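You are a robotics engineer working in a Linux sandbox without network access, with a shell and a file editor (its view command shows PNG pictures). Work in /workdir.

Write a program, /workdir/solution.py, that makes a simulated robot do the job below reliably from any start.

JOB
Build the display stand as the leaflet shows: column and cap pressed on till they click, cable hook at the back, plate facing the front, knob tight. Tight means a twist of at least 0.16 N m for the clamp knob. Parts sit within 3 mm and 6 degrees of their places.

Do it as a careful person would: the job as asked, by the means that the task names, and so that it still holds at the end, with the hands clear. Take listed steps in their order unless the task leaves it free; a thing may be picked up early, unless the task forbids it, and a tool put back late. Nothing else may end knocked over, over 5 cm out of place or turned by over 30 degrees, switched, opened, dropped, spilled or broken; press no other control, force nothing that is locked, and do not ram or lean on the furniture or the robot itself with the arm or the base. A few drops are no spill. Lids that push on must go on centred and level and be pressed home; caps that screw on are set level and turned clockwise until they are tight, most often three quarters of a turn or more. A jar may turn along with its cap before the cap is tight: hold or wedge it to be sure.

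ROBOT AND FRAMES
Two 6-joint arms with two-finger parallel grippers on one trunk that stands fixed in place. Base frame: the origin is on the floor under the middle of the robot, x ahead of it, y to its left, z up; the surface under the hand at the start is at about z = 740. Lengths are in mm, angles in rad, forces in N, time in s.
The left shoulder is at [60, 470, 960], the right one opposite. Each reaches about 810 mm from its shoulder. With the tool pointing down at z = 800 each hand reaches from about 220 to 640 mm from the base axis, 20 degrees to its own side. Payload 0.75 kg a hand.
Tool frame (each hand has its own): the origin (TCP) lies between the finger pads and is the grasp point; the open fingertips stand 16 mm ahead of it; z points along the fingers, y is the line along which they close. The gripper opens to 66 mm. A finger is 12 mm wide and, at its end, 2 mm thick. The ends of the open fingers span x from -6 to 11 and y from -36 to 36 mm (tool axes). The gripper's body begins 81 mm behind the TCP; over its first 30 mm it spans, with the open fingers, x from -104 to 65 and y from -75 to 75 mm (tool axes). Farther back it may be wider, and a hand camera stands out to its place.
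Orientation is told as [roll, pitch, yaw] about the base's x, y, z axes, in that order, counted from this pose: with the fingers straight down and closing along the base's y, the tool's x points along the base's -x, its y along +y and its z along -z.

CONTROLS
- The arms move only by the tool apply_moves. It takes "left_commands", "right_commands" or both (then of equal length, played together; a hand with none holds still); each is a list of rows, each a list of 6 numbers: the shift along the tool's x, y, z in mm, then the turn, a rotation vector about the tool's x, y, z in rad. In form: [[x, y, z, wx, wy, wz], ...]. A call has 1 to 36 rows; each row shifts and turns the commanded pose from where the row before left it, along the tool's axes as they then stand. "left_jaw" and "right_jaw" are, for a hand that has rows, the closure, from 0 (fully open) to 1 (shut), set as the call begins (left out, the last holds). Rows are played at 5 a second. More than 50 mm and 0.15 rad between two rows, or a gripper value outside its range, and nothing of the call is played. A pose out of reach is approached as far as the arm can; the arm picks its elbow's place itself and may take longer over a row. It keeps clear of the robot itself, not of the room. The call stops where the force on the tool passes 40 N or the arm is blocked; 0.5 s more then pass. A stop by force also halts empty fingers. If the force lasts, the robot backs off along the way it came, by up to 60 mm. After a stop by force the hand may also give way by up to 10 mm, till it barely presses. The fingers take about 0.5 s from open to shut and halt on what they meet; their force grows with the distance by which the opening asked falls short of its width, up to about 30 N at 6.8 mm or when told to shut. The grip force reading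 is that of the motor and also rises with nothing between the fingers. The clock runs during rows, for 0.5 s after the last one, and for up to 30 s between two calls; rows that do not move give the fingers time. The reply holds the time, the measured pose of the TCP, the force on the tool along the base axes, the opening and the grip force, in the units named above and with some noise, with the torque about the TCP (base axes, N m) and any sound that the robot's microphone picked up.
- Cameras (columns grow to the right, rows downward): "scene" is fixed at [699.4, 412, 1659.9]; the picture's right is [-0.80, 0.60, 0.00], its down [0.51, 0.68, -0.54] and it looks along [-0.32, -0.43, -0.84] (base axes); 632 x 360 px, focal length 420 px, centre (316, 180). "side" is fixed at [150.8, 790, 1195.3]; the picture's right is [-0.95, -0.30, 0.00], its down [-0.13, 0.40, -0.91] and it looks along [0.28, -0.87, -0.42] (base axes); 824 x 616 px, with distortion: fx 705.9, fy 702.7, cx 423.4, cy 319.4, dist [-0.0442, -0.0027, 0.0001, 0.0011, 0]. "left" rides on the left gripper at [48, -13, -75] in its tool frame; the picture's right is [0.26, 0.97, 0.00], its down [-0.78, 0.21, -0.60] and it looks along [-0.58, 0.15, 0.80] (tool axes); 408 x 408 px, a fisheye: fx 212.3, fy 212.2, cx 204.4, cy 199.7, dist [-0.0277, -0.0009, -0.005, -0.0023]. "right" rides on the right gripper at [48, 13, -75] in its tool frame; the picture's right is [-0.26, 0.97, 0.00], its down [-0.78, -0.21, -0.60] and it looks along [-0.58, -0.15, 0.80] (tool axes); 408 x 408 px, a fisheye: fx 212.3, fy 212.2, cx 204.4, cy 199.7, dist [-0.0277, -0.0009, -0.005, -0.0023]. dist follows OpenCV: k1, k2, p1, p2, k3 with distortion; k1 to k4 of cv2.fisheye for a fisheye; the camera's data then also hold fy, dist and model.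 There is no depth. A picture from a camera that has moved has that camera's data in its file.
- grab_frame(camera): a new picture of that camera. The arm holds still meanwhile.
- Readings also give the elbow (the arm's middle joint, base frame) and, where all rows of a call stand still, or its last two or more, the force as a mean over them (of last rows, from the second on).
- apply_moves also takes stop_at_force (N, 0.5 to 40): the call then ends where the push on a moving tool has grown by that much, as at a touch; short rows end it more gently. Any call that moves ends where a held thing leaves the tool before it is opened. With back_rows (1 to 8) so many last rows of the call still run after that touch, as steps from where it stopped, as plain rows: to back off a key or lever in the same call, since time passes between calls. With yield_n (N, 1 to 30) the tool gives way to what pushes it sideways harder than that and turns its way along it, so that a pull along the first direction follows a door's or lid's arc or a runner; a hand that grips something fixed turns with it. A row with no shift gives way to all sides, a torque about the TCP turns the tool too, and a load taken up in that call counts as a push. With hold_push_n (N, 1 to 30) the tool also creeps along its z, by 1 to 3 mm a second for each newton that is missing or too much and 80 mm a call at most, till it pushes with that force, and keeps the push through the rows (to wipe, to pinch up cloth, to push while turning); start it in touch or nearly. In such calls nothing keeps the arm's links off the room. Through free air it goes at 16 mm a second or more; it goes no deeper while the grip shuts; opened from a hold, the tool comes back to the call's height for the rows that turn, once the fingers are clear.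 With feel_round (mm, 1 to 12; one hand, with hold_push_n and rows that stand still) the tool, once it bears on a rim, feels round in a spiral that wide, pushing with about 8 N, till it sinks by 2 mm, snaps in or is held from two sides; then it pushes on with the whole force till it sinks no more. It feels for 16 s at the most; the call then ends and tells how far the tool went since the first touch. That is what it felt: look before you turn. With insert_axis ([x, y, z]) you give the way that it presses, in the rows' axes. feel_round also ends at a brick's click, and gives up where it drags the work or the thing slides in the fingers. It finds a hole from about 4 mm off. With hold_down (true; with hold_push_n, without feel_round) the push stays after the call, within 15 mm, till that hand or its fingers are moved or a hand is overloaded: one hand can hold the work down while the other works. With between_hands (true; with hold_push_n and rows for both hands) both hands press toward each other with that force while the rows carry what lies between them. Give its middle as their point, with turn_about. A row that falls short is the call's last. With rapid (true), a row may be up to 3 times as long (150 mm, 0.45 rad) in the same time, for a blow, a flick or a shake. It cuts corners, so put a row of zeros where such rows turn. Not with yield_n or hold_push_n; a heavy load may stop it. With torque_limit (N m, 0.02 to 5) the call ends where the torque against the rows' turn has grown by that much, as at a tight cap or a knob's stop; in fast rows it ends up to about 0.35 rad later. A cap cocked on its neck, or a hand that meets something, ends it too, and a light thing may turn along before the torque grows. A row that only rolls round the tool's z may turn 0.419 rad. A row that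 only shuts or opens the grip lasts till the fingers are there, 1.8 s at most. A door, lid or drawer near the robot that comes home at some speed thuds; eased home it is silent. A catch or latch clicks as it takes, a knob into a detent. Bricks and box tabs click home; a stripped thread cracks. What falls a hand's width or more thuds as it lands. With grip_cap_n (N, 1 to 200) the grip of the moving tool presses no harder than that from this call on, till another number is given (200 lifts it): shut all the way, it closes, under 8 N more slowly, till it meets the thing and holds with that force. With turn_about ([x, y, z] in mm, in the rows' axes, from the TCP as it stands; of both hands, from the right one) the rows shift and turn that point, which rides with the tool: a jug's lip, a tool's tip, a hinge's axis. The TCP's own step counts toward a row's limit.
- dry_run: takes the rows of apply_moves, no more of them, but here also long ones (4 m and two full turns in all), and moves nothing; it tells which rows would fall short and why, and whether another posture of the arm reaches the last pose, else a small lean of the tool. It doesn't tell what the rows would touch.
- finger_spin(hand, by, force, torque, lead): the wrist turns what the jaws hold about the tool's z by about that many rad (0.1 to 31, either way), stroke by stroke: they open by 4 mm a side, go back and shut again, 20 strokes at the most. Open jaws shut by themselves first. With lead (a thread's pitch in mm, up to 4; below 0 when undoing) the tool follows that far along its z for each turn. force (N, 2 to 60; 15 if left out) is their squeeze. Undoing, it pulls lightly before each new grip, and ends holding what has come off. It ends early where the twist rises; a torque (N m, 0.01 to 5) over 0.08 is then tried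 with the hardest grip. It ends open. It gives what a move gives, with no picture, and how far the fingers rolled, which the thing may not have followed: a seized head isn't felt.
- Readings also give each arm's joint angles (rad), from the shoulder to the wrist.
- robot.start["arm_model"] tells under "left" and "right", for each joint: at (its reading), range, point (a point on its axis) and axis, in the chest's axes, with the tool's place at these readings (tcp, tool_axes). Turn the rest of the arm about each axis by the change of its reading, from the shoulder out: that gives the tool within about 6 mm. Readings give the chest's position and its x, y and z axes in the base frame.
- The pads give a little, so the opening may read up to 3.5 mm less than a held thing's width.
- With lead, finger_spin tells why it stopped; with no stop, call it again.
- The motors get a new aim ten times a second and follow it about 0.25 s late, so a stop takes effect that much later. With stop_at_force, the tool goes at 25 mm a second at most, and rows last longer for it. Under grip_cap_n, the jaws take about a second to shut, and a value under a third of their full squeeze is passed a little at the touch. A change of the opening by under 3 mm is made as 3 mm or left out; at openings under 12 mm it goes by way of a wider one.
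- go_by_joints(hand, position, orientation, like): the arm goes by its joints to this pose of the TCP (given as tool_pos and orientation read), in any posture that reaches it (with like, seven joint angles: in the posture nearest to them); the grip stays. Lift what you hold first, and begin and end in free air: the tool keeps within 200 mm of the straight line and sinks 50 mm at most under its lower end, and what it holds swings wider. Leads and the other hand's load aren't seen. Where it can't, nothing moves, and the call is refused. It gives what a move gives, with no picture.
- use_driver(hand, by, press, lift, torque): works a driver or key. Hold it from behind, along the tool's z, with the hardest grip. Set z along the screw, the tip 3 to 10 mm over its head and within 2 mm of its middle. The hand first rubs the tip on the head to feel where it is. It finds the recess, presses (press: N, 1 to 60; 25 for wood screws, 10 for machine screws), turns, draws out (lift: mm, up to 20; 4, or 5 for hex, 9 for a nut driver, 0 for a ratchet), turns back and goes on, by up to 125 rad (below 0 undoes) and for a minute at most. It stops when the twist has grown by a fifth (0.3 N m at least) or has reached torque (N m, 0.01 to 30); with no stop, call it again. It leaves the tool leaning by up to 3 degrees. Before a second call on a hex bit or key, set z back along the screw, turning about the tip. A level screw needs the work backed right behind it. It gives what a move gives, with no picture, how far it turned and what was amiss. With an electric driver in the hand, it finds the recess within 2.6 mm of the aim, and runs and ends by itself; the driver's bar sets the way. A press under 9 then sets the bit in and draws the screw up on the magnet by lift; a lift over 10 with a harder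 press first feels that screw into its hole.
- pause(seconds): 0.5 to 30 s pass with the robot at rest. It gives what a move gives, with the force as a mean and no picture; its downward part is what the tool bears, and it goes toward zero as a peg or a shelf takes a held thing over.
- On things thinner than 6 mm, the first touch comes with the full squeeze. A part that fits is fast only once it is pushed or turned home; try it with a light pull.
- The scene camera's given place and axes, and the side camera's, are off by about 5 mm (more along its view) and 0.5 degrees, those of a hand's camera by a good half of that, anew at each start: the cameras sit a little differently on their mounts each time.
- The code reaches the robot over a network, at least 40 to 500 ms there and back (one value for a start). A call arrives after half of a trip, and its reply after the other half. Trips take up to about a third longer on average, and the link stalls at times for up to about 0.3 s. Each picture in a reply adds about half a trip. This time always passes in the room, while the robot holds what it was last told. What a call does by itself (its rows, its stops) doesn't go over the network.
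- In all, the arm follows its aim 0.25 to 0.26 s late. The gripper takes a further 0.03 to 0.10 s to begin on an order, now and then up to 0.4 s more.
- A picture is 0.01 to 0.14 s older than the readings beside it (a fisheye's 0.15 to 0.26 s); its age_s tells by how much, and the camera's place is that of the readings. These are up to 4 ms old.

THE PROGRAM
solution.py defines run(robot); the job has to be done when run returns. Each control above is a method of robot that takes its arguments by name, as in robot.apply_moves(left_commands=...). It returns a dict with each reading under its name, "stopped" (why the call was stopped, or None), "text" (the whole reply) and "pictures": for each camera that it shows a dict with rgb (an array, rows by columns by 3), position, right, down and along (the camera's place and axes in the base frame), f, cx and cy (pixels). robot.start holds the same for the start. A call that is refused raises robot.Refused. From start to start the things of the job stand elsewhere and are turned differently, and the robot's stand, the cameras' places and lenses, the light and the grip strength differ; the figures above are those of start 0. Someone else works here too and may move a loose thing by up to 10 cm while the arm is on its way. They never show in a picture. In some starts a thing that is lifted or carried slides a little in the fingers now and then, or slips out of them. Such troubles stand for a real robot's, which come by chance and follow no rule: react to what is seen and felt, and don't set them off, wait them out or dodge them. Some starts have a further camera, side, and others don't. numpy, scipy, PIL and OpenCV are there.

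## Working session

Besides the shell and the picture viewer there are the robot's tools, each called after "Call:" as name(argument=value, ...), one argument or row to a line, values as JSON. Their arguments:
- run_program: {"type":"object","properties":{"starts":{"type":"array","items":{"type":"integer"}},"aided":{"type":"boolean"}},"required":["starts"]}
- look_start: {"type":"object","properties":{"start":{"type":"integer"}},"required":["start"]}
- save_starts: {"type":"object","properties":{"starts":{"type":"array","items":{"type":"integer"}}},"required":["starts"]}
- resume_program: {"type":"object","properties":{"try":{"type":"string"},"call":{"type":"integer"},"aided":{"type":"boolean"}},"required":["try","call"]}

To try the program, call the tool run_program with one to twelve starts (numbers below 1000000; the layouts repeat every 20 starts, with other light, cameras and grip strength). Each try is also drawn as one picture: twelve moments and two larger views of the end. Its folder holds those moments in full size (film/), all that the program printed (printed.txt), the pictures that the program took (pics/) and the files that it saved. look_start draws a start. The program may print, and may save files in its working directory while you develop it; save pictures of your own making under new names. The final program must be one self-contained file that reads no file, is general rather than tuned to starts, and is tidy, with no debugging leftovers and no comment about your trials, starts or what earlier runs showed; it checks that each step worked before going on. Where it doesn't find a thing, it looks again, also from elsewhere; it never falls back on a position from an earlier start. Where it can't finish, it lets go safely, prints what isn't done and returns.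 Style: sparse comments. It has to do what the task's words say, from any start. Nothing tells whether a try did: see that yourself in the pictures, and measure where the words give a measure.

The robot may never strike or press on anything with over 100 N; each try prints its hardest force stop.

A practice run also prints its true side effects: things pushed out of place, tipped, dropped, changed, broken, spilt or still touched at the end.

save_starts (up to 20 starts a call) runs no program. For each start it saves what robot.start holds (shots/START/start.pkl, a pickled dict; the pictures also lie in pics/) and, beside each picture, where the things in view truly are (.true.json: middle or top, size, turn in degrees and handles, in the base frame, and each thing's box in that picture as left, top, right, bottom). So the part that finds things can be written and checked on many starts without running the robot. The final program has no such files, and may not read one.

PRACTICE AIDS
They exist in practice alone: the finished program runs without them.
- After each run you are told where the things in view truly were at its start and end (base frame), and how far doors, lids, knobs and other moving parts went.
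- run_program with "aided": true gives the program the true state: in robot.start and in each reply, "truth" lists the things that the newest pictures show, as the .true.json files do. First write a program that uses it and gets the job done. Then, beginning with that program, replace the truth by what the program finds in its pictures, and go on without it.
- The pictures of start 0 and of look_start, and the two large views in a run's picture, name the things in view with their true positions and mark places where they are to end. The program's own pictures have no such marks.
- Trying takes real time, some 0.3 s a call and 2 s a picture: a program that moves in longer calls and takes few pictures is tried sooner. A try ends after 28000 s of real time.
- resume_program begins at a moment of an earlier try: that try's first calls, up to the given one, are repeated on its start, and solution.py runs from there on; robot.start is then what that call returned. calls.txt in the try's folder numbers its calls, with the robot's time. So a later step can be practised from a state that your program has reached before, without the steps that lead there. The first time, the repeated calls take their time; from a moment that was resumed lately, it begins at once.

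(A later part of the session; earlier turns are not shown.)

```bash
cd /workdir; ls; ls src exp; wc -l src/*.py; cat build.py; cat ed.py
```

```text
D.json
build.py
colours.pkl
dev.py
ed.py
exp
lay
ld.py
o1.txt
o2.txt
old
pics
rp.py
runs
sets2.pkl
shots
show.py
solution.py
src
start0
t1.py
t10.py
t11.py
t12.py
t13.py
t14.py
t15.py
t16.py
t17.py
t18.py
t19.py
t2.py
t20.py
t21.py
t22.py
t23.py
t24.py
t25.py
t3.py
t4.py
t5.py
t6.py
t7.py
t8.py
t9.py
truth.py
undist.py
exp:
aid.py
base.py
ck.py
dbg.py
e1.py
e10.py
e11.py
e12.py
e13.py
e14.py
e15.py
e16.py
e17.py
e2.py
e20.py
e3.py
e4.py
e5.py
e6.py
e7.py
e8.py
e9.py
j.py
plot.py
pmodels.py
util.py

src:
arm.py
belief.py
find.py
geo.py
head.py
job.py
kin.py
parts.py
plan.py
room.py
shape.py
view.py
work.py
   206 src/arm.py
   221 src/belief.py
   382 src/find.py
   152 src/geo.py
    24 src/head.py
   329 src/job.py
    91 src/kin.py
   112 src/parts.py
   360 src/plan.py
   143 src/room.py
   179 src/shape.py
   105 src/view.py
   200 src/work.py
  2504 total
import os,sys
ORDER='head geo shape parts view belief arm room find plan work job'.split()
def source(mods=None):
    return ''.join(open(f'/workdir/src/{m}.py').read() for m in (mods or ORDER) if os.path.exists(f'/workdir/src/{m}.py'))
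if __name__=='__main__' and sys.argv[0].endswith('build.py'):
    s=source()+''.join('\n\n'+open(f'/workdir/exp/{e}.py').read() for e in sys.argv[1:])
    compile(s,'solution.py','exec'); open('/workdir/solution.py','w').write(s.rstrip()+'\n')
def sub(f,a,b,n=1):
    f=f if '/' in f else f'src/{f}.py'
    s=open(f).read(); assert s.count(a)>=1,(f,a); open(f,'w').write(s.replace(a,b) if n==0 else s.replace(a,b,n))
def cut(f,a,b,new):
    f=f if '/' in f else f'src/{f}.py'
    s=open(f).read(); i=s.index(a); j=s.index(b,i+1) if b else len(s); open(f,'w').write(s[:i]+new+s[j:])
```

```bash
cd /workdir; cat src/head.py src/geo.py src/shape.py src/parts.py src/view.py
```

```text
"""Builds the display stand with two arms, guided by the cameras on their hands."""
import contextlib
import functools
import itertools

import cv2
import numpy as np
from scipy import ndimage
from scipy.spatial import ConvexHull
from scipy.spatial.transform import Rotation

TABLE, BOARD_TOP = 740.0, 748.0
UP = np.array([0.0, 0.0, 1.0])
DOWN = np.diag([-1.0, 1.0, -1.0])


class Trouble(Exception):
    """A step did not work out as planned."""


class Defeat(Exception):
    """The job cannot be finished."""


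# Geometry

def unit(v):
    v = np.asarray(v, float)
    return v / (np.linalg.norm(v, axis=-1, keepdims=True) + 1e-12)


def norm(v):
    return np.linalg.norm(v, axis=-1)


def dot(a, b):
    return np.einsum("...i,...i->...", a, b)


def wrap(a, period=2 * np.pi):
    return (a + period / 2) % period - period / 2


def about(axis, angle):
    i, j = (axis + 1) % 3, (axis + 2) % 3
    R = np.zeros(np.shape(angle) + (3, 3))
    R[..., axis, axis] = 1
    R[..., i, i] = R[..., j, j] = np.cos(angle)
    R[..., j, i], R[..., i, j] = np.sin(angle), -np.sin(angle)
    return R


def rx(angle):
    return about(0, angle)


def ry(angle):
    return about(1, angle)


def rz(angle):
    return about(2, angle)


def rotvec(w):
    return Rotation.from_rotvec(np.array(w, float)).as_matrix()


def pose(p=(0, 0, 0), R=np.eye(3)):
    T = np.zeros(np.broadcast_shapes(np.shape(p)[:-1], R.shape[:-2]) + (4, 4))
    T[..., :3, :3], T[..., :3, 3], T[..., 3, 3] = R, p, 1
    return T


def inv(T):
    R = np.swapaxes(T[..., :3, :3], -1, -2)
    return pose(-(R @ T[..., :3, 3:])[..., 0], R)


def apply(T, P):
    shift = T[..., :3, 3] if np.ndim(P) == 1 else T[..., None, :3, 3]
    return np.asarray(P, float) @ np.swapaxes(T[..., :3, :3], -1, -2) + shift


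def difference(A, B):
    D = inv(A) @ B
    return np.concatenate([D[..., :3, 3], Rotation.from_matrix(D[..., :3, :3]).as_rotvec()], -1)


def moved(T, d):
    return T @ pose(d[..., :3], rotvec(d[..., 3:]))


def raised(T, height):
    return pose(np.multiply.outer(height, UP)) @ T


def backed(T, distance):
    return T @ pose(np.multiply.outer(distance, -UP))


def adjoint(T):
    R = T[:3, :3]
    return np.block([[R, np.cross(T[:3, 3], R.T).T], [np.zeros((3, 3)), R]])


def heading(T):
    return np.arctan2(T[..., 1, 0], T[..., 0, 0])


def lean(T):
    return np.arccos(np.clip(T[..., 2, 2], -1, 1))


def aim(p, yaw=0.0, tilt=0.0):
    """A tool pose whose fingers point down, and by the tilt toward the yaw."""
    return pose(p, rz(yaw) @ ry(-np.asarray(tilt)) @ DOWN)


def line(A, B, step=8.0, turn=0.06):
    d = difference(A, B)
    count = int(max(norm(d[:3]) / step, norm(d[3:]) / turn)) + 1
    return moved(A, np.linspace(0, 1, count + 1)[1:, None] * d)


# Arm kinematics

UPPER, FORE, HAND, ELBOW_OFFSET = 305.9, 300.0, 199.7, 0.197
WRIST_TO_TOOL = np.array([[0.0, 0, 1], [0, 1, 0], [-1, 0, 0]])
SIDE = {"left": -1.0, "right": 1.0}
LOWEST = np.array([-2.9, -1.7, ELBOW_OFFSET + 0.3, -2.9, -1.7, -2.93])
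HIGHEST = np.array([2.9, 1.17, 2.85, 2.9, 2.1, 2.93])


def shoulder(hand):
    return np.array([60.0, -470.0 * SIDE[hand], 960.0])


def links(hand, q):
    """The poses of the forearm, at the elbow, and of the tool."""
    s = SIDE[hand]
    plane = rz(s * q[..., 0])
    elbow = shoulder(hand) + (plane @ ry(q[..., 1] + ELBOW_OFFSET))[..., 2] * UPPER
    fore = plane @ ry(q[..., 1] + q[..., 2] - np.pi / 2)
    R = fore @ rx(s * q[..., 3]) @ ry(q[..., 4]) @ rx(s * q[..., 5]) @ WRIST_TO_TOOL
    return pose(elbow, fore), pose(elbow + fore[..., 0] * FORE + R[..., 2] * HAND, R)


def forward(hand, q):
    return links(hand, q)[1]


def inverse(hand, T, near=None):
    """Joint angles for tool poses; out of reach, the elbow comes out straight."""
    s = SIDE[hand]
    w = T[..., :3, 3] - T[..., :3, 2] * HAND - shoulder(hand)
    d = norm(w).clip(20, UPPER + FORE - 1e-6)
    azimuth = np.arctan2(w[..., 1], w[..., 0])
    bend = np.pi - np.arccos((UPPER ** 2 + FORE ** 2 - d * d) / (2 * UPPER * FORE))
    rise = np.arcsin(unit(w)[..., 2]) + np.arccos((UPPER ** 2 + d * d - FORE ** 2) / (2 * UPPER * d))
    M = np.swapaxes(rz(azimuth) @ ry(bend - rise), -1, -2) @ T[..., :3, :3] @ WRIST_TO_TOOL.T
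    q = np.stack([s * azimuth, np.pi / 2 - ELBOW_OFFSET - rise, bend + ELBOW_OFFSET,
                  s * np.arctan2(M[..., 1, 0], -M[..., 2, 0]), np.arccos(np.clip(M[..., 0, 0], -1, 1)),
                  s * np.arctan2(M[..., 0, 1], M[..., 0, 2])], -1)
    flip = np.abs(q[..., 3]) > 2.2 if near is None else np.abs(q[..., 3] - near[..., 3]) > np.pi / 2
    return np.where(flip[..., None], wrap(q * [1, 1, 1, 1, -1, 1] + [0, 0, 0, np.pi, 0, np.pi]), q)


def strain(q, lenient=False):
    """A cost that grows toward a stretched arm or a straight wrist, and is infinite beyond the joints' range."""
    cost = 8 * np.clip(0.8 - q[..., 2], 0, None) ** 2 + 25 * np.clip(0.45 - np.abs(q[..., 4]), 0, None) ** 2
    cost = cost + 0.03 * (q[..., 3] ** 2 + q[..., 5] ** 2) + 0.3 * (q[..., 4] < 0)
    margin = lenient * np.array([0, 0, 0.17, 0, 0, 0.08])
    return np.where(((q > LOWEST - margin) & (q < HIGHEST + margin)).all(-1), cost, np.inf)


# Shapes

def rect(x0, x1, y0, y1, r=0.0):
    e = 1e-3
    return np.array([[x1 - r + e, y0 + r], [x1 - r + e, y1 - r + e], [x0 + r, y1 - r + e], [x0 + r, y0 + r]])


def square(size, r=0.0):
    return rect(-size / 2, size / 2, -size / 2, size / 2, r)


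def planes_of(points):
    return np.unique(ConvexHull(points).equations.round(4), axis=0)


def lift(xy, z):
    xy = np.asarray(xy, float)
    return np.concatenate([xy, np.full(xy.shape[:-1] + (1,), float(z))], -1)


def side_normals(core):
    d = unit(np.roll(core, -1, 0) - core)
    return np.c_[d[:, 1], -d[:, 0]]


def corner_arcs(core, count):
    """For each corner of a polygon, outward directions that sweep round it."""
    n = side_normals(core)
    a1 = np.arctan2(n[:, 1], n[:, 0])
    a0 = np.roll(a1, 1)
    a = a0[:, None] + ((a1 - a0) % (2 * np.pi))[:, None] * np.asarray(count)
    return np.stack([np.cos(a), np.sin(a)], -1)


class Shape:
    """Convex pieces (some with a bore) and points along their rounded edges."""

    def __init__(self, step=1.5):
        self.step = step
        self.pieces, self.corners, self.rows = [], [], []

    def solid(self, points, bore=None):
        self.pieces.append((planes_of(points), bore))
        self.corners.append(np.asarray(points, float))

    def edge(self, a, b, n1, n2, radius=0.0, weight=1.0):
        a, b = np.asarray(a, float), np.asarray(b, float)
        length = np.linalg.norm(b - a)
        count = int(round(length / self.step))
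        for f in (np.arange(count) + 0.5) / max(count, 1):
            self.rows.append(np.r_[a + f * (b - a), (b - a) / length, unit(n1), unit(n2), radius, weight])

    def rim(self, core, r, z, up, slope, fillet, weight, inward=False, frame=np.eye(4), painted=False):
        normals = side_normals(core)
        spots = []
        for a, b, n in zip(core, np.roll(core, -1, 0), normals):
            count = int(round(np.linalg.norm(b - a) / self.step))
            spots += [(a + (b - a) * (i + 0.5) / count + r * n, n) for i in range(count)]
        count = int(round(r * np.pi / 2 / self.step))
        if count:
            for c, arc in zip(core, corner_arcs(core, (np.arange(count) + 0.5) / count)):
                spots += [(c + r * n, n) for n in arc]
        for p, n in spots:
            side = unit(lift(-n if inward else n, slope))
            top = unit(side + 0.05 * UP) if painted else up * UP
            a = lift(p, z) - fillet * (side + top) / (1 + side @ top)
            R = frame[:3, :3]
            self.rows.append(np.r_[apply(frame, a), R @ [-n[1], n[0], 0], R @ side, R @ top, fillet, weight])

    def prism(self, core, r, z0, z1, taper=0.0, fillet=0.7, bore=None, rims=(1.0, 1.0), sides=1.0, frame=np.eye(4)):
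        """A polygon grown by r, between two heights; its top is narrower by taper on each side."""
        normals = side_normals(core)
        before = np.roll(normals, 1, 0)
        round_one = np.ptp(core, axis=0).max() < 0.1
        top = core if round_one else core - taper * (normals + before) / (1 + dot(normals, before))[:, None]
        r_top = r - taper if round_one else r
        slope = taper / (z1 - z0)
        arcs = corner_arcs(core, np.linspace(0, 1, 5 if r > 5 else 3))
        points = np.concatenate([lift(core[:, None] + r * arcs, z0), lift(top[:, None] + r_top * arcs, z1)])
        hole = None
        if bore is not None:
            around = (bore[0][:, None] + bore[1] * corner_arcs(bore[0], np.linspace(0, 1, 4))).reshape(-1, 2)
            hole = planes_of(apply(frame, np.r_[lift(around, z0 - 50), lift(around, z1 + 50)]))
        self.solid(apply(frame, points.reshape(-1, 3)), hole)
        for ring, radius, z, up, weight in ((core, r, z0, -1, rims[0]), (top, r_top, z1, 1, rims[1])):
            if weight:
                self.rim(ring, radius, z, up, slope, fillet, weight, frame=frame)
                if bore is not None:
                    self.rim(bore[0], bore[1], z, up, 0.0, min(fillet, 0.5), weight, True, frame)
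        if sides:
            R = frame[:3, :3]
            for a, b, n1, n2 in zip(core, top, before, normals):
                self.edge(apply(frame, lift(a, z0 + fillet)), apply(frame, lift(b, z1 - fillet)),
                          R @ lift(n1, slope), R @ lift(n2, slope), (r + r_top) / 2, sides)

    def wire(self, path, radius):
        path = np.asarray(path, float)
        for a, b in zip(path, path[1:]):
            out, up = unit(np.cross(b - a, [0, 0, 1])), np.array([0, 0, 1.0])
            for n1, n2 in ((out, up), (up, -out), (-out, -up), (-up, out)):
                self.edge(a, b, n1, n2, radius)
            self.solid([end + 0.9 * radius * n for end in (a, b) for n in (out, up, -out, -up)])

    def box(self, x0, x1, y0, y1, z0, z1):
        self.solid(list(itertools.product((x0, x1), (y0, y1), (z0, z1))))

    def done(self):
        E = np.array(self.rows).reshape(-1, 14)
        n1, n2, r = E[:, 6:9], E[:, 9:12], E[:, 12:13]
        buried = [self.distance(E[:, :3] + a * (r + 0.4) - 0.3 * b) < 0 for a, b in ((n1, n2), (n2, n1))]
        E = E[~buried[0] & ~buried[1]]
        self.axis, self.along, self.n1, self.n2 = E[:, 0:3], E[:, 3:6], E[:, 6:9], E[:, 9:12]
        self.radius, self.weight = E[:, 12], E[:, 13]
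        self.points = np.concatenate(self.corners)
        self.centre, self.half = (self.points.min(0) + self.points.max(0)) / 2, np.ptp(self.points, axis=0) / 2
        self.reach = np.linalg.norm(self.points - self.centre, axis=1).max()
        return self

    def blocked(self, P, eye, margin=0.0):
        """Which of the straight lines from the points P to the eye pass through this shape."""
        hit = np.zeros(len(P), bool)
        margin = np.reshape(margin, (-1, 1))
        for planes, bore in self.pieces:
            t0, t1 = span(planes, P, eye, margin)
            inside = t0 < t1
            if bore is not None and inside.any():
                s0, s1 = span(bore, P, eye, -margin)
                inside &= (t0 < s0) | (t1 > s1)
            hit |= inside
        return hit

    def distance(self, P):
        """Roughly how far the points lie outside the shape."""
        best = np.full(P.shape[:-1], np.inf)
        for planes, bore in self.pieces:
            d = (P @ planes[:, :3].T + planes[:, 3]).max(-1)
            if bore is not None:
                d = np.maximum(d, -(P @ bore[:, :3].T + bore[:, 3]).max(-1))
            best = np.minimum(best, d)
        return best

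    def skin(self, spacing):
        """Points spread over the surface."""
        spots = []
        for corners in self.corners:
            for a, b, c in corners[ConvexHull(corners).simplices]:
                n = int(max(norm(a - b), norm(b - c), norm(c - a)) / (0.6 * spacing)) + 1
                i, j = np.triu_indices(n + 1)
                spots.append(a + np.outer(i, b - a) / n + np.outer(j - i, c - a) / n)
        spots = np.concatenate([self.points] + spots)
        return spots[np.unique(np.floor(spots / spacing), axis=0, return_index=True)[1]]

    def outline(self, eye, stride=1):
        """The edge points seen from the eye: place, direction, outward side, weight, whether a contour."""
        k = slice(stride // 2, None, stride)
        a, t, n1, n2, r, w = self.axis[k], self.along[k], self.n1[k], self.n2[k], self.radius[k], self.weight[k]
        v = eye - a
        front1, front2 = dot(n1, v) > r, dot(n2, v) > r
        contour = front1 != front2
        keep = contour | (front1 & front2 & (r < 1.6))
        a, t, n1, n2, r, w, v, contour = (x[keep] for x in (a, t, n1, n2, r, w, v, contour))
        v = v - dot(v, t)[:, None] * t
        sine = np.clip(r / (np.linalg.norm(v, axis=1) + 1e-9), 0, 1)[:, None]
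        m = unit(np.cross(t, v))
        m *= np.sign(dot(m, n1 + n2))[:, None]
        m = np.where(contour[:, None], m * np.sqrt(1 - sine ** 2) + unit(v) * sine, unit(n1 + n2))
        p = a + r[:, None] * m
        keep = ~self.blocked(p + m * (0.25 + 0.45 * np.minimum(r, 1.6))[:, None], eye)
        return p[keep], t[keep], m[keep], w[keep], contour[keep]


def span(planes, P, eye, margin):
    start = P @ planes[:, :3].T + planes[:, 3] - margin
    rate = (eye - P) @ planes[:, :3].T
    rate = np.where(np.abs(rate) < 1e-9, 1e-9, rate)
    t = -start / rate
    return np.where(rate < 0, t, 0).max(1).clip(0, None), np.where(rate > 0, t, 1).min(1).clip(None, 1)


# The parts, in mm: each has its origin at the bottom of its bore or stub, and x toward the stand's front

FOOT_TOP, STUB_TOP, COLUMN_LENGTH, STUD_X, STUD_TOP = 14.0, 56.0, 200.0, 70.0, 79.0
# In how many turns about its upright axis a part looks the same
TURNS = {"foot": 1, "column": 4, "boot": 4, "clip": 1, "spacer": 4, "arm": 1, "washer": 12, "plate": 1, "cap": 4,
         "knob": 12}
REVERSIBLE = ("spacer", "washer")


def disc(r):
    return square(2 * r, r), r


def sleeve(width, height, r=4.5, taper=0.0):
    s = Shape()
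    s.prism(square(width, r), r, 0, height, taper=taper, bore=(square(37.5, 0.5), 0.5))
    return s


def make_shapes():
    s = {name: Shape() for name in ("column", "washer", "plate", "cap", "knob")}
    s["board"] = Shape(3.0)
    s["board"].prism(rect(-150.2, 150.2, -320.4, 320.4, 13), 13, -8, 0, fillet=1.0, rims=(0.3, 1), sides=0)
    s["foot"] = Shape(2.0)
    s["foot"].prism(np.array([[119.5, -78.3], [119.5, 78.3], [-9.4, 49.4], [-9.4, -49.4]]), 25.5, 0, FOOT_TOP,
                    fillet=3.0, rims=(0.4, 1))
    s["foot"].prism(square(28.7, 0.3), 0.3, FOOT_TOP, 48.2, fillet=0.1, rims=(0.5, 0))
    s["foot"].prism(square(28.7, 0.3), 0.3, 48.2, STUB_TOP, taper=1.75, fillet=0.1, rims=(0, 1))
    bore = square(29.3, 0.5), 0.5
    s["column"].prism(square(36, 4), 4, 0, COLUMN_LENGTH, fillet=0.3, bore=bore)
    s["column"].rim(square(36, 4), 4, 12, 1, 0, 0, 1, painted=True)
    s["boot"] = sleeve(56.4, 19.8, taper=5.0)
    s["clip"] = sleeve(47, 14)
    s["clip"].wire(lift([[-23.5, -12], [-42, -12], [-47.4, -6.4], [-47.4, 6.4], [-42, 12], [-32, 12]], 7), 2.8)
    s["spacer"] = sleeve(45, 35, 4.2)
    s["arm"] = sleeve(49, 34.2)
    s["arm"].prism(rect(22, STUD_X, -13, 13, 0.1), 0.1, 0, 34.2, sides=0)
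    s["arm"].prism(square(26, 13) + [STUD_X, 0], 13, 0, 34.2)
    s["arm"].prism(square(7.2, 3.6) + [STUD_X, 0], 3.6, 34.2, STUD_TOP, rims=(0, 1))
    s["washer"].prism(*disc(12.9), 0, 5, bore=disc(4.3))
    s["plate"].prism(*disc(12.9), 0, 26.2, bore=disc(4.1))
    s["plate"].prism(rect(7, 46, -7, 7, 0.5), 0.5, 0, 26.2, sides=0)
    s["plate"].prism(square(92, 9), 9, 45, 48.2, frame=pose([0, 0, 13.2], ry(np.pi / 2)), fillet=0.5)
    s["cap"].prism(square(27, 1), 1, 0, 6, rims=(0.5, 0))
    s["cap"].prism(square(37, 3.7), 3.7, 6, 18, fillet=2.0)
    s["knob"].prism(*disc(15.7), 5, 17, bore=disc(3.9))
    s["knob"].prism(*disc(9), 0, 5, bore=disc(3.9), rims=(0.3, 0), sides=0)
    return {name: shape.done() for name, shape in s.items()}


def make_finger():
    """One finger, with y counted from its gripping face."""
    s = Shape()
    s.solid([[7.6, 0, 16], [-1.1, 0, 15.4], [7.6, 1.5, 16], [-1.1, 1.5, 15.4], [10.1, 3.95, 12], [-25.1, 6.9, -52],
             [19.5, 6, -40], [19.5, 26, -40], [-22, 7.5, -60], [-22, 26, -60], [20, 8, -60], [20, 26, -60]])
    s.solid([[x, y, z] for y in (7.5, 26.5) for x, z in ((19, -40), (26, -46), (29.5, -52), (28, -58), (19, -62))])
    s.box(-18, 21, 8, 26.5, -81, -60)
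    return s.done()


def make_gripper():
    s = Shape()
    for box in ((-22, 24, -75, 75, -100, -78), (36, 66, -28, 28, -98, -70),
                (-104, -58, -22, 22, -135, -92), (-60, -20, -15, 15, -135, -105),
                (-25, 30, -30, 30, -160, -100), (-25, 25, -25, 25, -220, -160)):
        s.box(*box)
    return s.done()


def finger_edges(width):
    s = Shape(1.0)
    s.corners = [FINGER.points]
    for side in (1, -1):
        for a, b, n1, n2, weight in (([7.6, 0.05, 16], [-1.1, 0, 15.4], [0, -1, 0], [0, 0, 1], 2),
                                     ([-1.75, 0.37, 12], [-25.1, 6.9, -52], [0, -1, 0.1], [-1, 0, 0.3], 1),
                                     ([10.1, 3.95, 12], [17.5, 20.1, -25], [1, 0, 0.2], [0, 1, 0.3], 1)):
            flip, shift = np.array([1, side, 1]), np.array([0, width / 2, 0])
            s.edge((a + shift) * flip, (b + shift) * flip, n1 * flip, n2 * flip, weight=weight)
    return s.done()


def block(*box):
    s = Shape()
    s.box(*box)
    return s.done()


def inner_middle(shape):
    points = shape.centre + shape.half * np.random.default_rng(0).uniform(-1, 1, (20000, 3))
    return points[shape.distance(points) < 0].mean(0)


def ways_to_lie(kind):
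    """The poses in which a part can lie on level ground, with its middle over the origin; the upright one first."""
    planes, middle = planes_of(SHAPES[kind].points), MIDDLES[kind]
    found = {}
    for plane in planes[np.argsort(planes[:, 2])]:
        down, height = plane[:3], -plane @ np.r_[middle, 1]
        R = Rotation.align_vectors([-UP], [down])[0].as_matrix()
        around = middle + (rz(np.arange(8) * np.pi / 4) @ [2, 0, -height]) @ R
        if (around @ planes[:, :3].T + planes[:, 3]).max() < 0.02:
            key = tuple(down.round(1) + 0.0) if TURNS[kind] == 1 else round(down[2], 1)
            found.setdefault(key, pose(height * UP, R) @ pose(-middle))
    return [T for T in found.values() if T[2, 2] > -0.9 or kind not in REVERSIBLE]


SHAPES = make_shapes()
MIDDLES = {kind: inner_middle(shape) for kind, shape in SHAPES.items()}
RESTS = {kind: ways_to_lie(kind) for kind in TURNS}
FINGER, GRIPPER = make_finger(), make_gripper()


# Pictures

LENS_CIRCLE = 1.055


class View:
    """One picture of a hand's fisheye camera; its node is the camera's pose in the room."""

    def __init__(self, picture, node, mount, width):
        self.rgb = np.ascontiguousarray(picture["rgb"])
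        self.image = self.rgb.astype(np.float32)
        self.f = np.array([picture["f"], picture["fy"]])
        self.c = np.array([picture["cx"], picture["cy"]])
        self.dist = [float(k) for k in picture["dist"]]
        self.node, self.mount, self.width = node, mount, width
        self.screens = []

    def project(self, P):
        x, y, z = np.moveaxis(P, -1, 0)
        r = np.sqrt(x * x + y * y + 1e-12)
        t = np.arctan2(r, z)
        scale = t * self.stretch(t) / r
        return np.stack([v * scale * f + c for v, f, c in zip((x, y), self.f.tolist(), self.c.tolist())], -1)

    def stretch(self, angle):
        k, t2 = self.dist, np.minimum(angle, 1.3) ** 2
        return 1 + t2 * (k[0] + t2 * (k[1] + t2 * (k[2] + t2 * k[3])))

    def rays(self, uv):
        xy = (np.asarray(uv, float) - self.c) / self.f
        t = rd = norm(xy) + 1e-9
        for _ in range(6):
            t = rd / self.stretch(t)
        return np.concatenate([xy * (np.sin(t) / rd)[..., None], np.cos(t)[..., None]], -1)

    def inside(self, uv, border=4):
        framed = ((uv > border) & (uv < np.array(self.rgb.shape[1::-1]) - 1 - border)).all(-1)
        return framed & (norm(uv - self.c) < LENS_CIRCLE * self.f[0] - border)

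    def sample(self, uv, image):
        flat = uv.reshape(-1, 2).astype(np.float32)
        count = len(flat)
        flat = np.concatenate([flat, np.zeros((1024 - count % 1024, 2), np.float32)])
        out = cv2.remap(image, flat.reshape(-1, 1024, 2), None, cv2.INTER_LINEAR, borderMode=cv2.BORDER_REPLICATE)
        return out.reshape((len(flat),) + image.shape[2:])[:count].reshape(uv.shape[:-1] + image.shape[2:])

    def behind_hand(self, P, margin=1.2):
        """Which points, given in the camera's frame, the gripper hides."""
        Q, eye = apply(self.mount, P), self.mount[:3, 3]
        hidden = unit(Q - eye)[:, 2] < 0.07
        for s in (1, -1):
            flip, shift = np.array([1, s, 1]), np.array([0, self.width / 2, 0])
            hidden |= FINGER.blocked(Q * flip - shift, eye * flip - shift, margin)
        return hidden

    def hidden(self, P, others):
        """Which points, given in the camera's frame, are out of view."""
        hidden = ~self.inside(self.project(P))
        hidden[~hidden] = self.behind_hand(P[~hidden])
        for shape, T in self.screens + list(others):
            X = inv(T) @ self.node.T
            Q, eye = apply(X, P), X[:3, 3]
            share = np.clip((Q - eye) @ (shape.centre - eye) / (dot(Q - eye, Q - eye) + 1e-9), 0, 1)
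            near = ~hidden & (norm(eye + share[:, None] * (Q - eye) - shape.centre) < shape.reach)
            if near.any():
                hidden[near] = shape.blocked(Q[near], eye)
        return hidden

    def edges(self, shape, X, others=(), spacing=3.0):
        """The visible edge points of a shape whose pose in the camera's frame is X."""
        eye = inv(X)[:3, 3]
        near = max(norm(eye - shape.centre) - 0.5 * shape.reach, 60)
        found = shape.outline(eye, max(1, int(round(spacing * near / self.f[0] / shape.step))))
        P = apply(X, found[0] + 0.5 * found[2])
        keep = self.inside(self.project(P)) if others is None else ~self.hidden(P, others)
        return [column[keep] for column in found]

    def linearise(self, X, p, t, m):
        """Pixel places, outward pixel normals, and the pixels gained along these by small moves of the shape."""
        pc = apply(X, p)
        uv = self.project(pc)
        J = np.stack([(self.project(pc + 0.01 * e) - uv) / 0.01 for e in X[:3, :3].T], -1)
        d = unit(np.einsum("nij,nj->ni", J, t))
        n = np.c_[d[:, 1], -d[:, 0]]
        n *= np.where(dot(n, np.einsum("nij,nj->ni", J, m)) < 0, -1, 1)[:, None]
        g = np.einsum("ni,nij->nj", n, J)
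        return uv, n, np.c_[g, np.cross(p, g)]

    def search(self, uv, n, spread):
        """The offset of the likeliest picture edge near each point, and its strength from 0 to 1."""
        reach = np.ceil(2.2 * spread + 0.5) + 1
        s = np.arange(-reach, reach + 0.01, 0.5)
        sideways = np.array([-1.5, -0.5, 0.5, 1.5])[:, None] * np.c_[-n[:, 1], n[:, 0]][:, None, None]
        colour = self.sample(uv[:, None, None] + s[:, None, None] * n[:, None, None] + sideways, self.image).mean(2)
        step = norm(colour[:, 3:] - colour[:, :-3]) / np.sqrt(3)
        level = (colour[:, 3:] + colour[:, :-3]).mean(-1) / 2
        strength = (step ** 2 / (step ** 2 + (3.0 + 0.08 * level) ** 2))[:, 1:-1]
        s = ((s[3:] + s[:-3]) / 2)[1:-1]
        a, b, c = step[:, :-2], step[:, 1:-1], step[:, 2:]
        merit = np.where((b >= a) & (b > c), strength * b ** 0.3, 0) * np.exp(-0.5 * (s / (1.3 * spread)) ** 2)
        k = np.arange(len(uv)), merit.argmax(1)
        offset = s[k[1]] + 0.25 * np.clip((a[k] - c[k]) / np.minimum(a[k] - 2 * b[k] + c[k], -1e-6), -1, 1)
        return offset, strength[k] * (merit[k] > 0)
```

```bash
cd /workdir; cat src/belief.py src/arm.py
```

```text
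# Estimation: one Kalman filter over the arms' errors, the cameras and the things

STATES = 6 * 56
# How far from its expected place an edge is sought in each round of a fit, in pixels; at 0, hints are followed.
FINE, HINTED = (2.5, 2, 1.5, 1.2, 1, 1), (0, 0, 3, 2.5, 2, 1.5, 1, 1)


def spread_of(shift, turn):
    return np.r_[np.broadcast_to(shift, 3), np.broadcast_to(turn, 3)]


PLAY = dict.fromkeys(TURNS, spread_of(0.6, 0.02))
PLAY.update(column=spread_of(0.2, 0.004), arm=spread_of(0.5, 0.016), plate=spread_of(0.7, 0.035))


class Guess:
    """A pose, and how it changes with the filter's state."""

    def __init__(self, T, J=np.zeros((6, STATES))):
        self.T, self.J = T, J

    def __matmul__(self, other):
        other = other if isinstance(other, Guess) else Guess(other)
        return Guess(self.T @ other.T, adjoint(inv(other.T)) @ self.J + other.J)

    def inverse(self):
        return Guess(inv(self.T), -adjoint(self.T) @ self.J)


class Node:
    """A pose that is known only roughly."""

    def __init__(self, belief, guess, sigma):
        self.belief = belief
        self.index = min(set(range(STATES // 6)) - set(belief.nodes))
        self.slot = slice(6 * self.index, 6 * self.index + 6)
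        belief.nodes[self.index] = self
        self.become(guess, sigma)

    def become(self, guess, sigma):
        guess = guess if isinstance(guess, Guess) else Guess(guess)
        P, k = self.belief.P, self.slot
        cross = guess.J @ P
        own = cross @ guess.J.T + np.diag(np.square(sigma))
        P[k], P[:, k] = cross, cross.T
        P[k, k] = own
        self.T = guess.T.copy()

    def loosen(self, sigma, pivot=pose()):
        A = adjoint(pivot)
        self.belief.P[self.slot, self.slot] += A @ np.diag(np.square(sigma)) @ A.T

    def fade(self, rest, sigma, keep):
        """Lets the estimate slip back toward a pose round which it scatters by sigma."""
        faded = Guess(moved(rest, keep * difference(rest, self.T)), keep * self.guess().J)
        self.become(faded, sigma * np.sqrt(1 - keep ** 2))

    def guess(self):
        J = np.zeros((6, STATES))
        J[:, self.slot] = np.eye(6)
        return Guess(self.T, J)

    def nudge(self, d):
        self.T = moved(self.T, d)

    def forget(self):
        self.become(self.T, np.zeros(6))
        del self.belief.nodes[self.index]


class Offsets(Node):
    """Six joint offsets, kept where other nodes keep their pose."""

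    def nudge(self, d):
        self.T = self.T + d


class Thing(Node):
    """A part, with its pose counted from its parent: the room (None), a hand or another part."""

    def __init__(self, belief, kind, guess, sigma, parent=None):
        super().__init__(belief, guess, sigma)
        self.kind, self.shape, self.parent = kind, SHAPES[kind], parent
        self.rest = None

    def rest_at(self, T):
        """Takes it that the part sits on its parent at this pose, with some play."""
        self.rest = T
        self.become(T, PLAY[self.kind])

    def place(self):
        return self.parent.place() @ self.guess() if self.parent else self.guess()

    def where(self):
        return self.parent.where() @ self.T if self.parent else self.T

    def root(self):
        return self.parent.root() if isinstance(self.parent, Thing) else self

    def hand_to(self, parent, sigma):
        place = self.place()
        self.become(parent.place().inverse() @ place if parent else place, sigma)
        self.parent = parent


class Sight:
    """The edges of a shape in one view."""

    def __init__(self, view, shape, place, others=None):
        self.view, self.shape, self.place, self.others = view, shape, place, others
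        self.score = self.count = self.support = 0.0
        self.hint = None

    def guess(self):
        return self.view.node.guess().inverse() @ self.place()

    def floor(self, X):
        eye = inv(X)[:3, 3]
        N = np.diag([0.0] * 3 + [0.004 ** 2] * 3)
        N[:3, :3] = (0.1 + 0.0008 * norm(eye)) ** 2 * np.eye(3) + 0.003 ** 2 * np.outer(eye, eye)
        return N

    def search(self, uv, n, spread):
        return self.view.search(uv, n, spread)

    def measure(self, X, spread, fresh):
        if not spread:
            H = np.diag(spread_of(1, 1e4)) * (self.hint is not None)
            return H, H @ difference(X, X if self.hint is None else self.hint)
        if fresh:
            others = self.others and [(thing.shape, thing.where()) for thing in self.others]
            self.found = self.view.edges(self.shape, X, others)
        p, t, m, w, contour = self.found
        uv, n, J = self.view.linearise(X, p, t, m)
        offset, strength = self.search(uv, n, spread)
        self.count = w.sum()
        self.support = np.sum(w * strength * np.exp(-0.5 * (offset / 0.8) ** 2))
        self.score = self.support / (self.count + 3)
        weight = w * strength ** 2 / (1 + (offset / (0.6 * spread)) ** 2) ** 2 / spread ** 2
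        J = np.c_[J, contour]
        H, b = J.T @ (J * weight[:, None]), J.T @ (weight * offset)
        # The last column lets blur thicken or thin the whole outline a little.
        gain = H[:6, 6] / (H[6, 6] + 1 / 0.25 ** 2)
        return H[:6, :6] - np.outer(gain, H[6, :6]), b[:6] - gain * b[6]


class Tie:
    """The knowledge that a pose equals a given one, within sigma along each of its axes."""

    def __init__(self, guess, T, sigma):
        self.guess, self.T, self.H = guess, T, np.diag(1 / np.square(sigma))

    def floor(self, X):
        return np.zeros((6, 6))

    def measure(self, X, spread, fresh):
        return self.H, self.H @ difference(X, self.T)


def diagonal(blocks):
    M = np.zeros((6 * len(blocks),) * 2)
    for i, B in enumerate(blocks):
        M[6 * i:6 * i + 6, 6 * i:6 * i + 6] = B
    return M


class Belief:
    def __init__(self):
        self.P = np.zeros((STATES, STATES))
        self.nodes = {}

    def save(self):
        return self.P.copy(), [(node, node.T) for node in self.nodes.values()]

    def restore(self, saved):
        self.P = saved[0].copy()
        for node, T in saved[1]:
            node.T = T

    def covariance(self, guess):
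        return guess.J @ self.P @ guess.J.T

    def sigma(self, guess):
        return np.sqrt(np.diag(self.covariance(guess)))

    def update(self, clues, spreads=FINE):
        """Moves the estimates till they agree with the clues: sights and ties."""
        if not clues:
            return
        before = [(node, node.T) for node in self.nodes.values()]
        shift, slack = np.zeros(STATES), np.zeros(6 * len(clues))
        for index, spread in enumerate(spreads):
            guesses = [clue.guess() for clue in clues]
            J = np.concatenate([g.J for g in guesses])
            N = diagonal([clue.floor(g.T) for clue, g in zip(clues, guesses)])
            found = [clue.measure(moved(g.T, own), spread, index % 2 == 0)
                     for clue, g, own in zip(clues, guesses, slack.reshape(-1, 6))]
            H, b = diagonal([f[0] for f in found]), np.concatenate([f[1] for f in found])
            gain = self.P @ J.T
            K = np.linalg.inv(np.eye(len(b)) + H @ (J @ gain + N))
            pull = K @ (H @ (J @ shift + slack) + b)
            shift, slack = gain @ pull, N @ pull
            for node, T in before:
                node.T = T
                node.nudge(shift[node.slot])
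        P = self.P - gain @ K @ H @ gain.T
        self.P = (P + P.T) / 2

    def absorb(self, sights, spreads=FINE, least=0.33):
        """Updates by those sights that fit well, and returns them."""
        saved = self.save()
        while sights:
            self.update(sights, spreads)
            good = [s for s in sights if s.score >= least]
            if all(s in good or s.count < 8 for s in sights):
                return good
            self.restore(saved)
            sights = good
        return []


# One arm: its calibration and its moves

DRIFT = spread_of(0.5, 0.003)
FRICTION_LAG = np.array([0.005, 0.013, 0.007, 0.003, 0.002, 0.003])
SCATTER = np.array([0.002, 0.003, 0.003, 0.008, 0.006, 0.008])
STIFFNESS = np.array([70.0, 160.0, 200.0, 55.0, 75.0, 28.0])
OPEN = 66.0
OUT_OF_REACH = "out of reach"
# The middle of the pads, and the end of the shut fingers
PAD, TIP = np.array([3.0, 0.0, 10.0]), np.array([3.3, 0.0, 15.7])


def camera_pose(picture):
    axes = np.c_[picture["right"], picture["down"], picture["along"]]
    return pose(picture["position"], Rotation.from_matrix(axes).as_matrix())


class Arm:
    def __init__(self, robot, belief, name):
        self.robot, self.belief, self.name = robot, belief, name
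        self.root = pose(shoulder(name) - 127 * UP)
        self.offsets = Offsets(belief, np.zeros(6), np.full(6, 0.027))
        self.base = Node(belief, self.root, spread_of(2.5, 0.006))
        self.flange = Node(belief, pose([-1, 0.3, 0]), spread_of(1.5, 0.008))
        self.drift = Node(belief, pose(), DRIFT)
        self.reading = None
        self.note(robot.start)
        self.command = self.reading
        self.given_mount = inv(self.reading) @ camera_pose(robot.start["pictures"][name])
        self.mount = Node(belief, self.given_mount, spread_of([2.3, 2.3, 4.5], 0.006))
        self.bias, self.lag = np.zeros(6), FRICTION_LAG.copy()
        self.doubt = np.array([np.diag([0.006, 0.25 * lag]) ** 2 for lag in FRICTION_LAG])
        self.partner = self.held = self.held_width = None
        self.heard, self.calibrated, self.adrift = "", False, False
        self.calibrate(robot.start["pictures"][name])

    def note(self, reply):
        value = {key[len(self.name) + 1:]: v for key, v in reply.items() if key.startswith(self.name + "_")}
        self.set_reading(pose(value["tool_pos"], Rotation.from_euler("xyz", value["orientation"]).as_matrix() @ DOWN))
        self.angles = np.delete(np.array(value["joint angles"], float), 2)
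        self.width, self.force, self.twist = value["width"], norm(value["force"]), value["moment"][2]

    def set_reading(self, T):
        if self.reading is not None:
            d = difference(self.reading, T)
            self.drift.fade(pose(), DRIFT, np.exp(-(norm(d[:3]) + 150 * norm(d[3:])) / 250))
        self.reading = T

    def call(self, control, **options):
        reply = getattr(self.robot, control)(**options)
        for arm in (self, self.partner):
            arm.note(reply)
        self.heard += " ".join(line for line in reply["text"].splitlines() if line.startswith("heard"))
        return reply

    # The true pose of the tool

    def place(self):
        q = self.angles + self.offsets.T
        T = forward(self.name, q)
        J = np.zeros((6, STATES))
        J[:, self.offsets.slot] = difference(T, forward(self.name, q + 1e-5 * np.eye(6))).T / 1e-5
        rest = inv(self.root) @ self.reading @ inv(forward(self.name, self.angles))
        return self.base.guess() @ rest @ Guess(T, J) @ self.flange.guess() @ self.drift.guess()

    def where(self):
        return self.links(self.q)[1]

    @property
    def q(self):
        return inverse(self.name, self.reading, self.angles)

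    def links(self, q):
        fore, tool = self.base.T @ inv(self.root) @ np.array(links(self.name, q + self.offsets.T))
        return fore, tool @ self.flange.T @ self.drift.T

    def solve(self, G, near=None):
        """The joint readings at which the tool is truly at the poses G."""
        T = self.root @ inv(self.base.T) @ G @ inv(self.flange.T @ self.drift.T)
        return inverse(self.name, T, near) - self.offsets.T

    def calibrate(self, picture):
        """Finds where the camera sits on the hand, if a picture shows the fingers well enough."""
        sight = Sight(View(picture, self.mount, pose(), self.width), finger_edges(self.width), lambda: Guess(pose()))
        before = self.belief.save()
        best = 0.8, before
        for shift in sorted(itertools.product(range(-2, 3), range(-2, 3), range(-3, 4)), key=norm):
            sight.hint = inv(self.mount.T @ pose(np.multiply(shift, [3, 3, 4.5])))
            self.belief.update([sight], HINTED + (1, 1))
            best = max(best, (sight.score, self.belief.save()), key=lambda b: b[0])
            self.belief.restore(before)
            if best[0] > 0.85 and norm(shift) > 1:
                break
        self.belief.restore(best[1])
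        self.calibrated = best[1] is not before

    def picture(self):
        picture = self.robot.grab_frame(camera=self.name)["pictures"][self.name]
        self.set_reading(camera_pose(picture) @ inv(self.given_mount))
        if not self.calibrated and not self.held:
            self.calibrate(picture)
        node = Node(self.belief, self.place() @ self.mount.guess(), spread_of(0.05, 0.0004))
        return View(picture, node, self.mount.T, self.width)

    # Moves

    def play(self, poses, opening=None, check=True, **options):
        """Commands these poses, one a row. Returns why the robot stopped, or None."""
        poses = np.concatenate([line(a, b, 48, 0.41 if norm(difference(a, b)[:5]) < 1e-7 else 0.145)
                                for a, b in zip([self.command, *poses], poses)])
        if opening is not None:
            options[self.name + "_jaw"] = float(np.clip(1 - opening / OPEN, 0, 1))
        for part in np.array_split(poses, (len(poses) + 35) // 36):
            rows = difference(np.concatenate([[self.command], part[:-1]]), part).round(7)
            reply = self.call("apply_moves", **{self.name + "_commands": rows.tolist()}, **options)
            stopped = reply["stopped"] or (OUT_OF_REACH if OUT_OF_REACH in reply["text"] else None)
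            self.command = self.reading if stopped else part[-1]
            self.adrift |= bool(stopped) or self.force > 30
            if check and self.lost_hold():
                raise Trouble(f"the {self.held.kind} slipped out of the fingers")
            if stopped:
                return stopped
        return None

    def lost_hold(self):
        return self.held is not None and self.width < self.held_width - 8

    def follow(self, path, opening=None, learn=True):
        """Runs through joint readings, leading each moving joint by its friction, then lets the joints rest."""
        side = np.clip(np.diff(np.vstack([self.q, path]), axis=0) / 0.0006, -1, 1)
        lead = path + self.bias + side * self.lag
        self.doubt[:, 0, 0] += min(0.001 + 0.015 * norm((path[-1] - self.q)[:5]), 0.007) ** 2
        self.doubt[:, 1, 1] += (0.03 * FRICTION_LAG) ** 2
        stopped = self.play(forward(self.name, np.vstack([lead, lead[-1], path[-1] + self.bias])), opening)
        if stopped and stopped != OUT_OF_REACH:
            raise Trouble(f"the {self.name} hand met something")
        self.adrift |= np.abs(path[-1] - self.q).max() > 0.04
        if learn and not stopped and self.force < 10 and np.abs(path[-1] - self.q).max() < 0.04:
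            self.learn(np.clip(path[-1] - self.q, -0.02, 0.02), side[-1])
        return stopped

    def renew_command(self):
        """Gives the commanded pose outright: rows only add to it, and the robot resets it under overload."""
        T = forward(self.name, self.q + self.bias)
        angles = Rotation.from_matrix(T[:3, :3] @ DOWN).as_euler("xyz")
        with contextlib.suppress(self.robot.Refused):
            self.call("go_by_joints", hand=self.name, position=T[:3, 3].tolist(), orientation=angles.tolist(),
                      like=np.insert(self.angles, 2, 0).tolist())
            self.command, self.adrift = T, False

    def learn(self, short, side):
        """Adapts each joint's sag and friction to how far it fell short, coming from the given side."""
        H = np.c_[np.ones(6), side]
        spread = dot(self.doubt, H[:, None])
        gain = spread * ((np.abs(side) == 1) / (dot(H, spread) + SCATTER ** 2))[:, None]
        self.bias = np.clip(self.bias + gain[:, 0] * short, -0.04, 0.04)
        self.lag = np.clip(self.lag + gain[:, 1] * short, 0.5 * FRICTION_LAG, 1.8 * FRICTION_LAG)
        self.doubt -= gain[:, :, None] * spread[:, None]

    def straight(self, G, step=8.0, learn=True):
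        return self.follow(self.chain(line(self.where(), G, step)), learn=learn)

    def chain(self, poses, near=None):
        path = [self.q if near is None else near]
        for G in poses:
            path.append(self.solve(G, path[-1]))
        return np.array(path[1:])

    def settle(self, G, tolerance, point=PAD, tries=3):
        """Corrects the tool's pose till a point of it is within the tolerance; height counts for less."""
        for attempt in range(tries + 1):
            T = self.where()
            error = norm((apply(G, point) - apply(T, point)) * [1, 1, 0.5])
            turn = norm(difference(T, G)[3:])
            if (error < tolerance and turn < 0.02) or attempt == tries:
                return error
            goal = pose(apply(G, point), T[:3, :3]) @ pose(-point) if turn < 0.012 else G
            self.follow(self.solve(goal, self.q)[None])

    def deflection(self, q, force, point=np.zeros(3)):
        """How far the soft joints must be commanded past q for a point of the tool to exert a force."""
        spots = apply(forward(self.name, q + 1e-5 * np.r_[np.zeros((1, 6)), np.eye(6)]), point)
        return (spots[1:] - spots[0]) @ force / 1e-5 / 1000 / STIFFNESS

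    def exert(self, G, forces, point=np.zeros(3), **options):
        """Aims at the pose G while pushing with each of the forces in turn, one a row."""
        q = self.solve(G, self.q)
        return self.play(forward(self.name, np.array([q + self.bias + self.deflection(q, f, point) for f in forces])),
                         **options)

    def relax(self):
        self.play(line(self.command, forward(self.name, self.q + self.bias), 10))

    def roll(self, angle, step, **options):
        turns = np.linspace(0, angle, int(abs(angle) / step) + 2)[1:]
        return self.play(self.command @ pose(R=rz(turns)), **options)

    def grip(self, opening):
        self.play([self.command] * 3, opening)

    def feel_for_hole(self):
        down = (-UP @ self.where()[:3, :3]).tolist()
        self.call("apply_moves", **{self.name + "_commands": [[0] * 6] * 2}, hold_push_n=4, feel_round=3.5, insert_axis=down)
        self.command = self.reading
```

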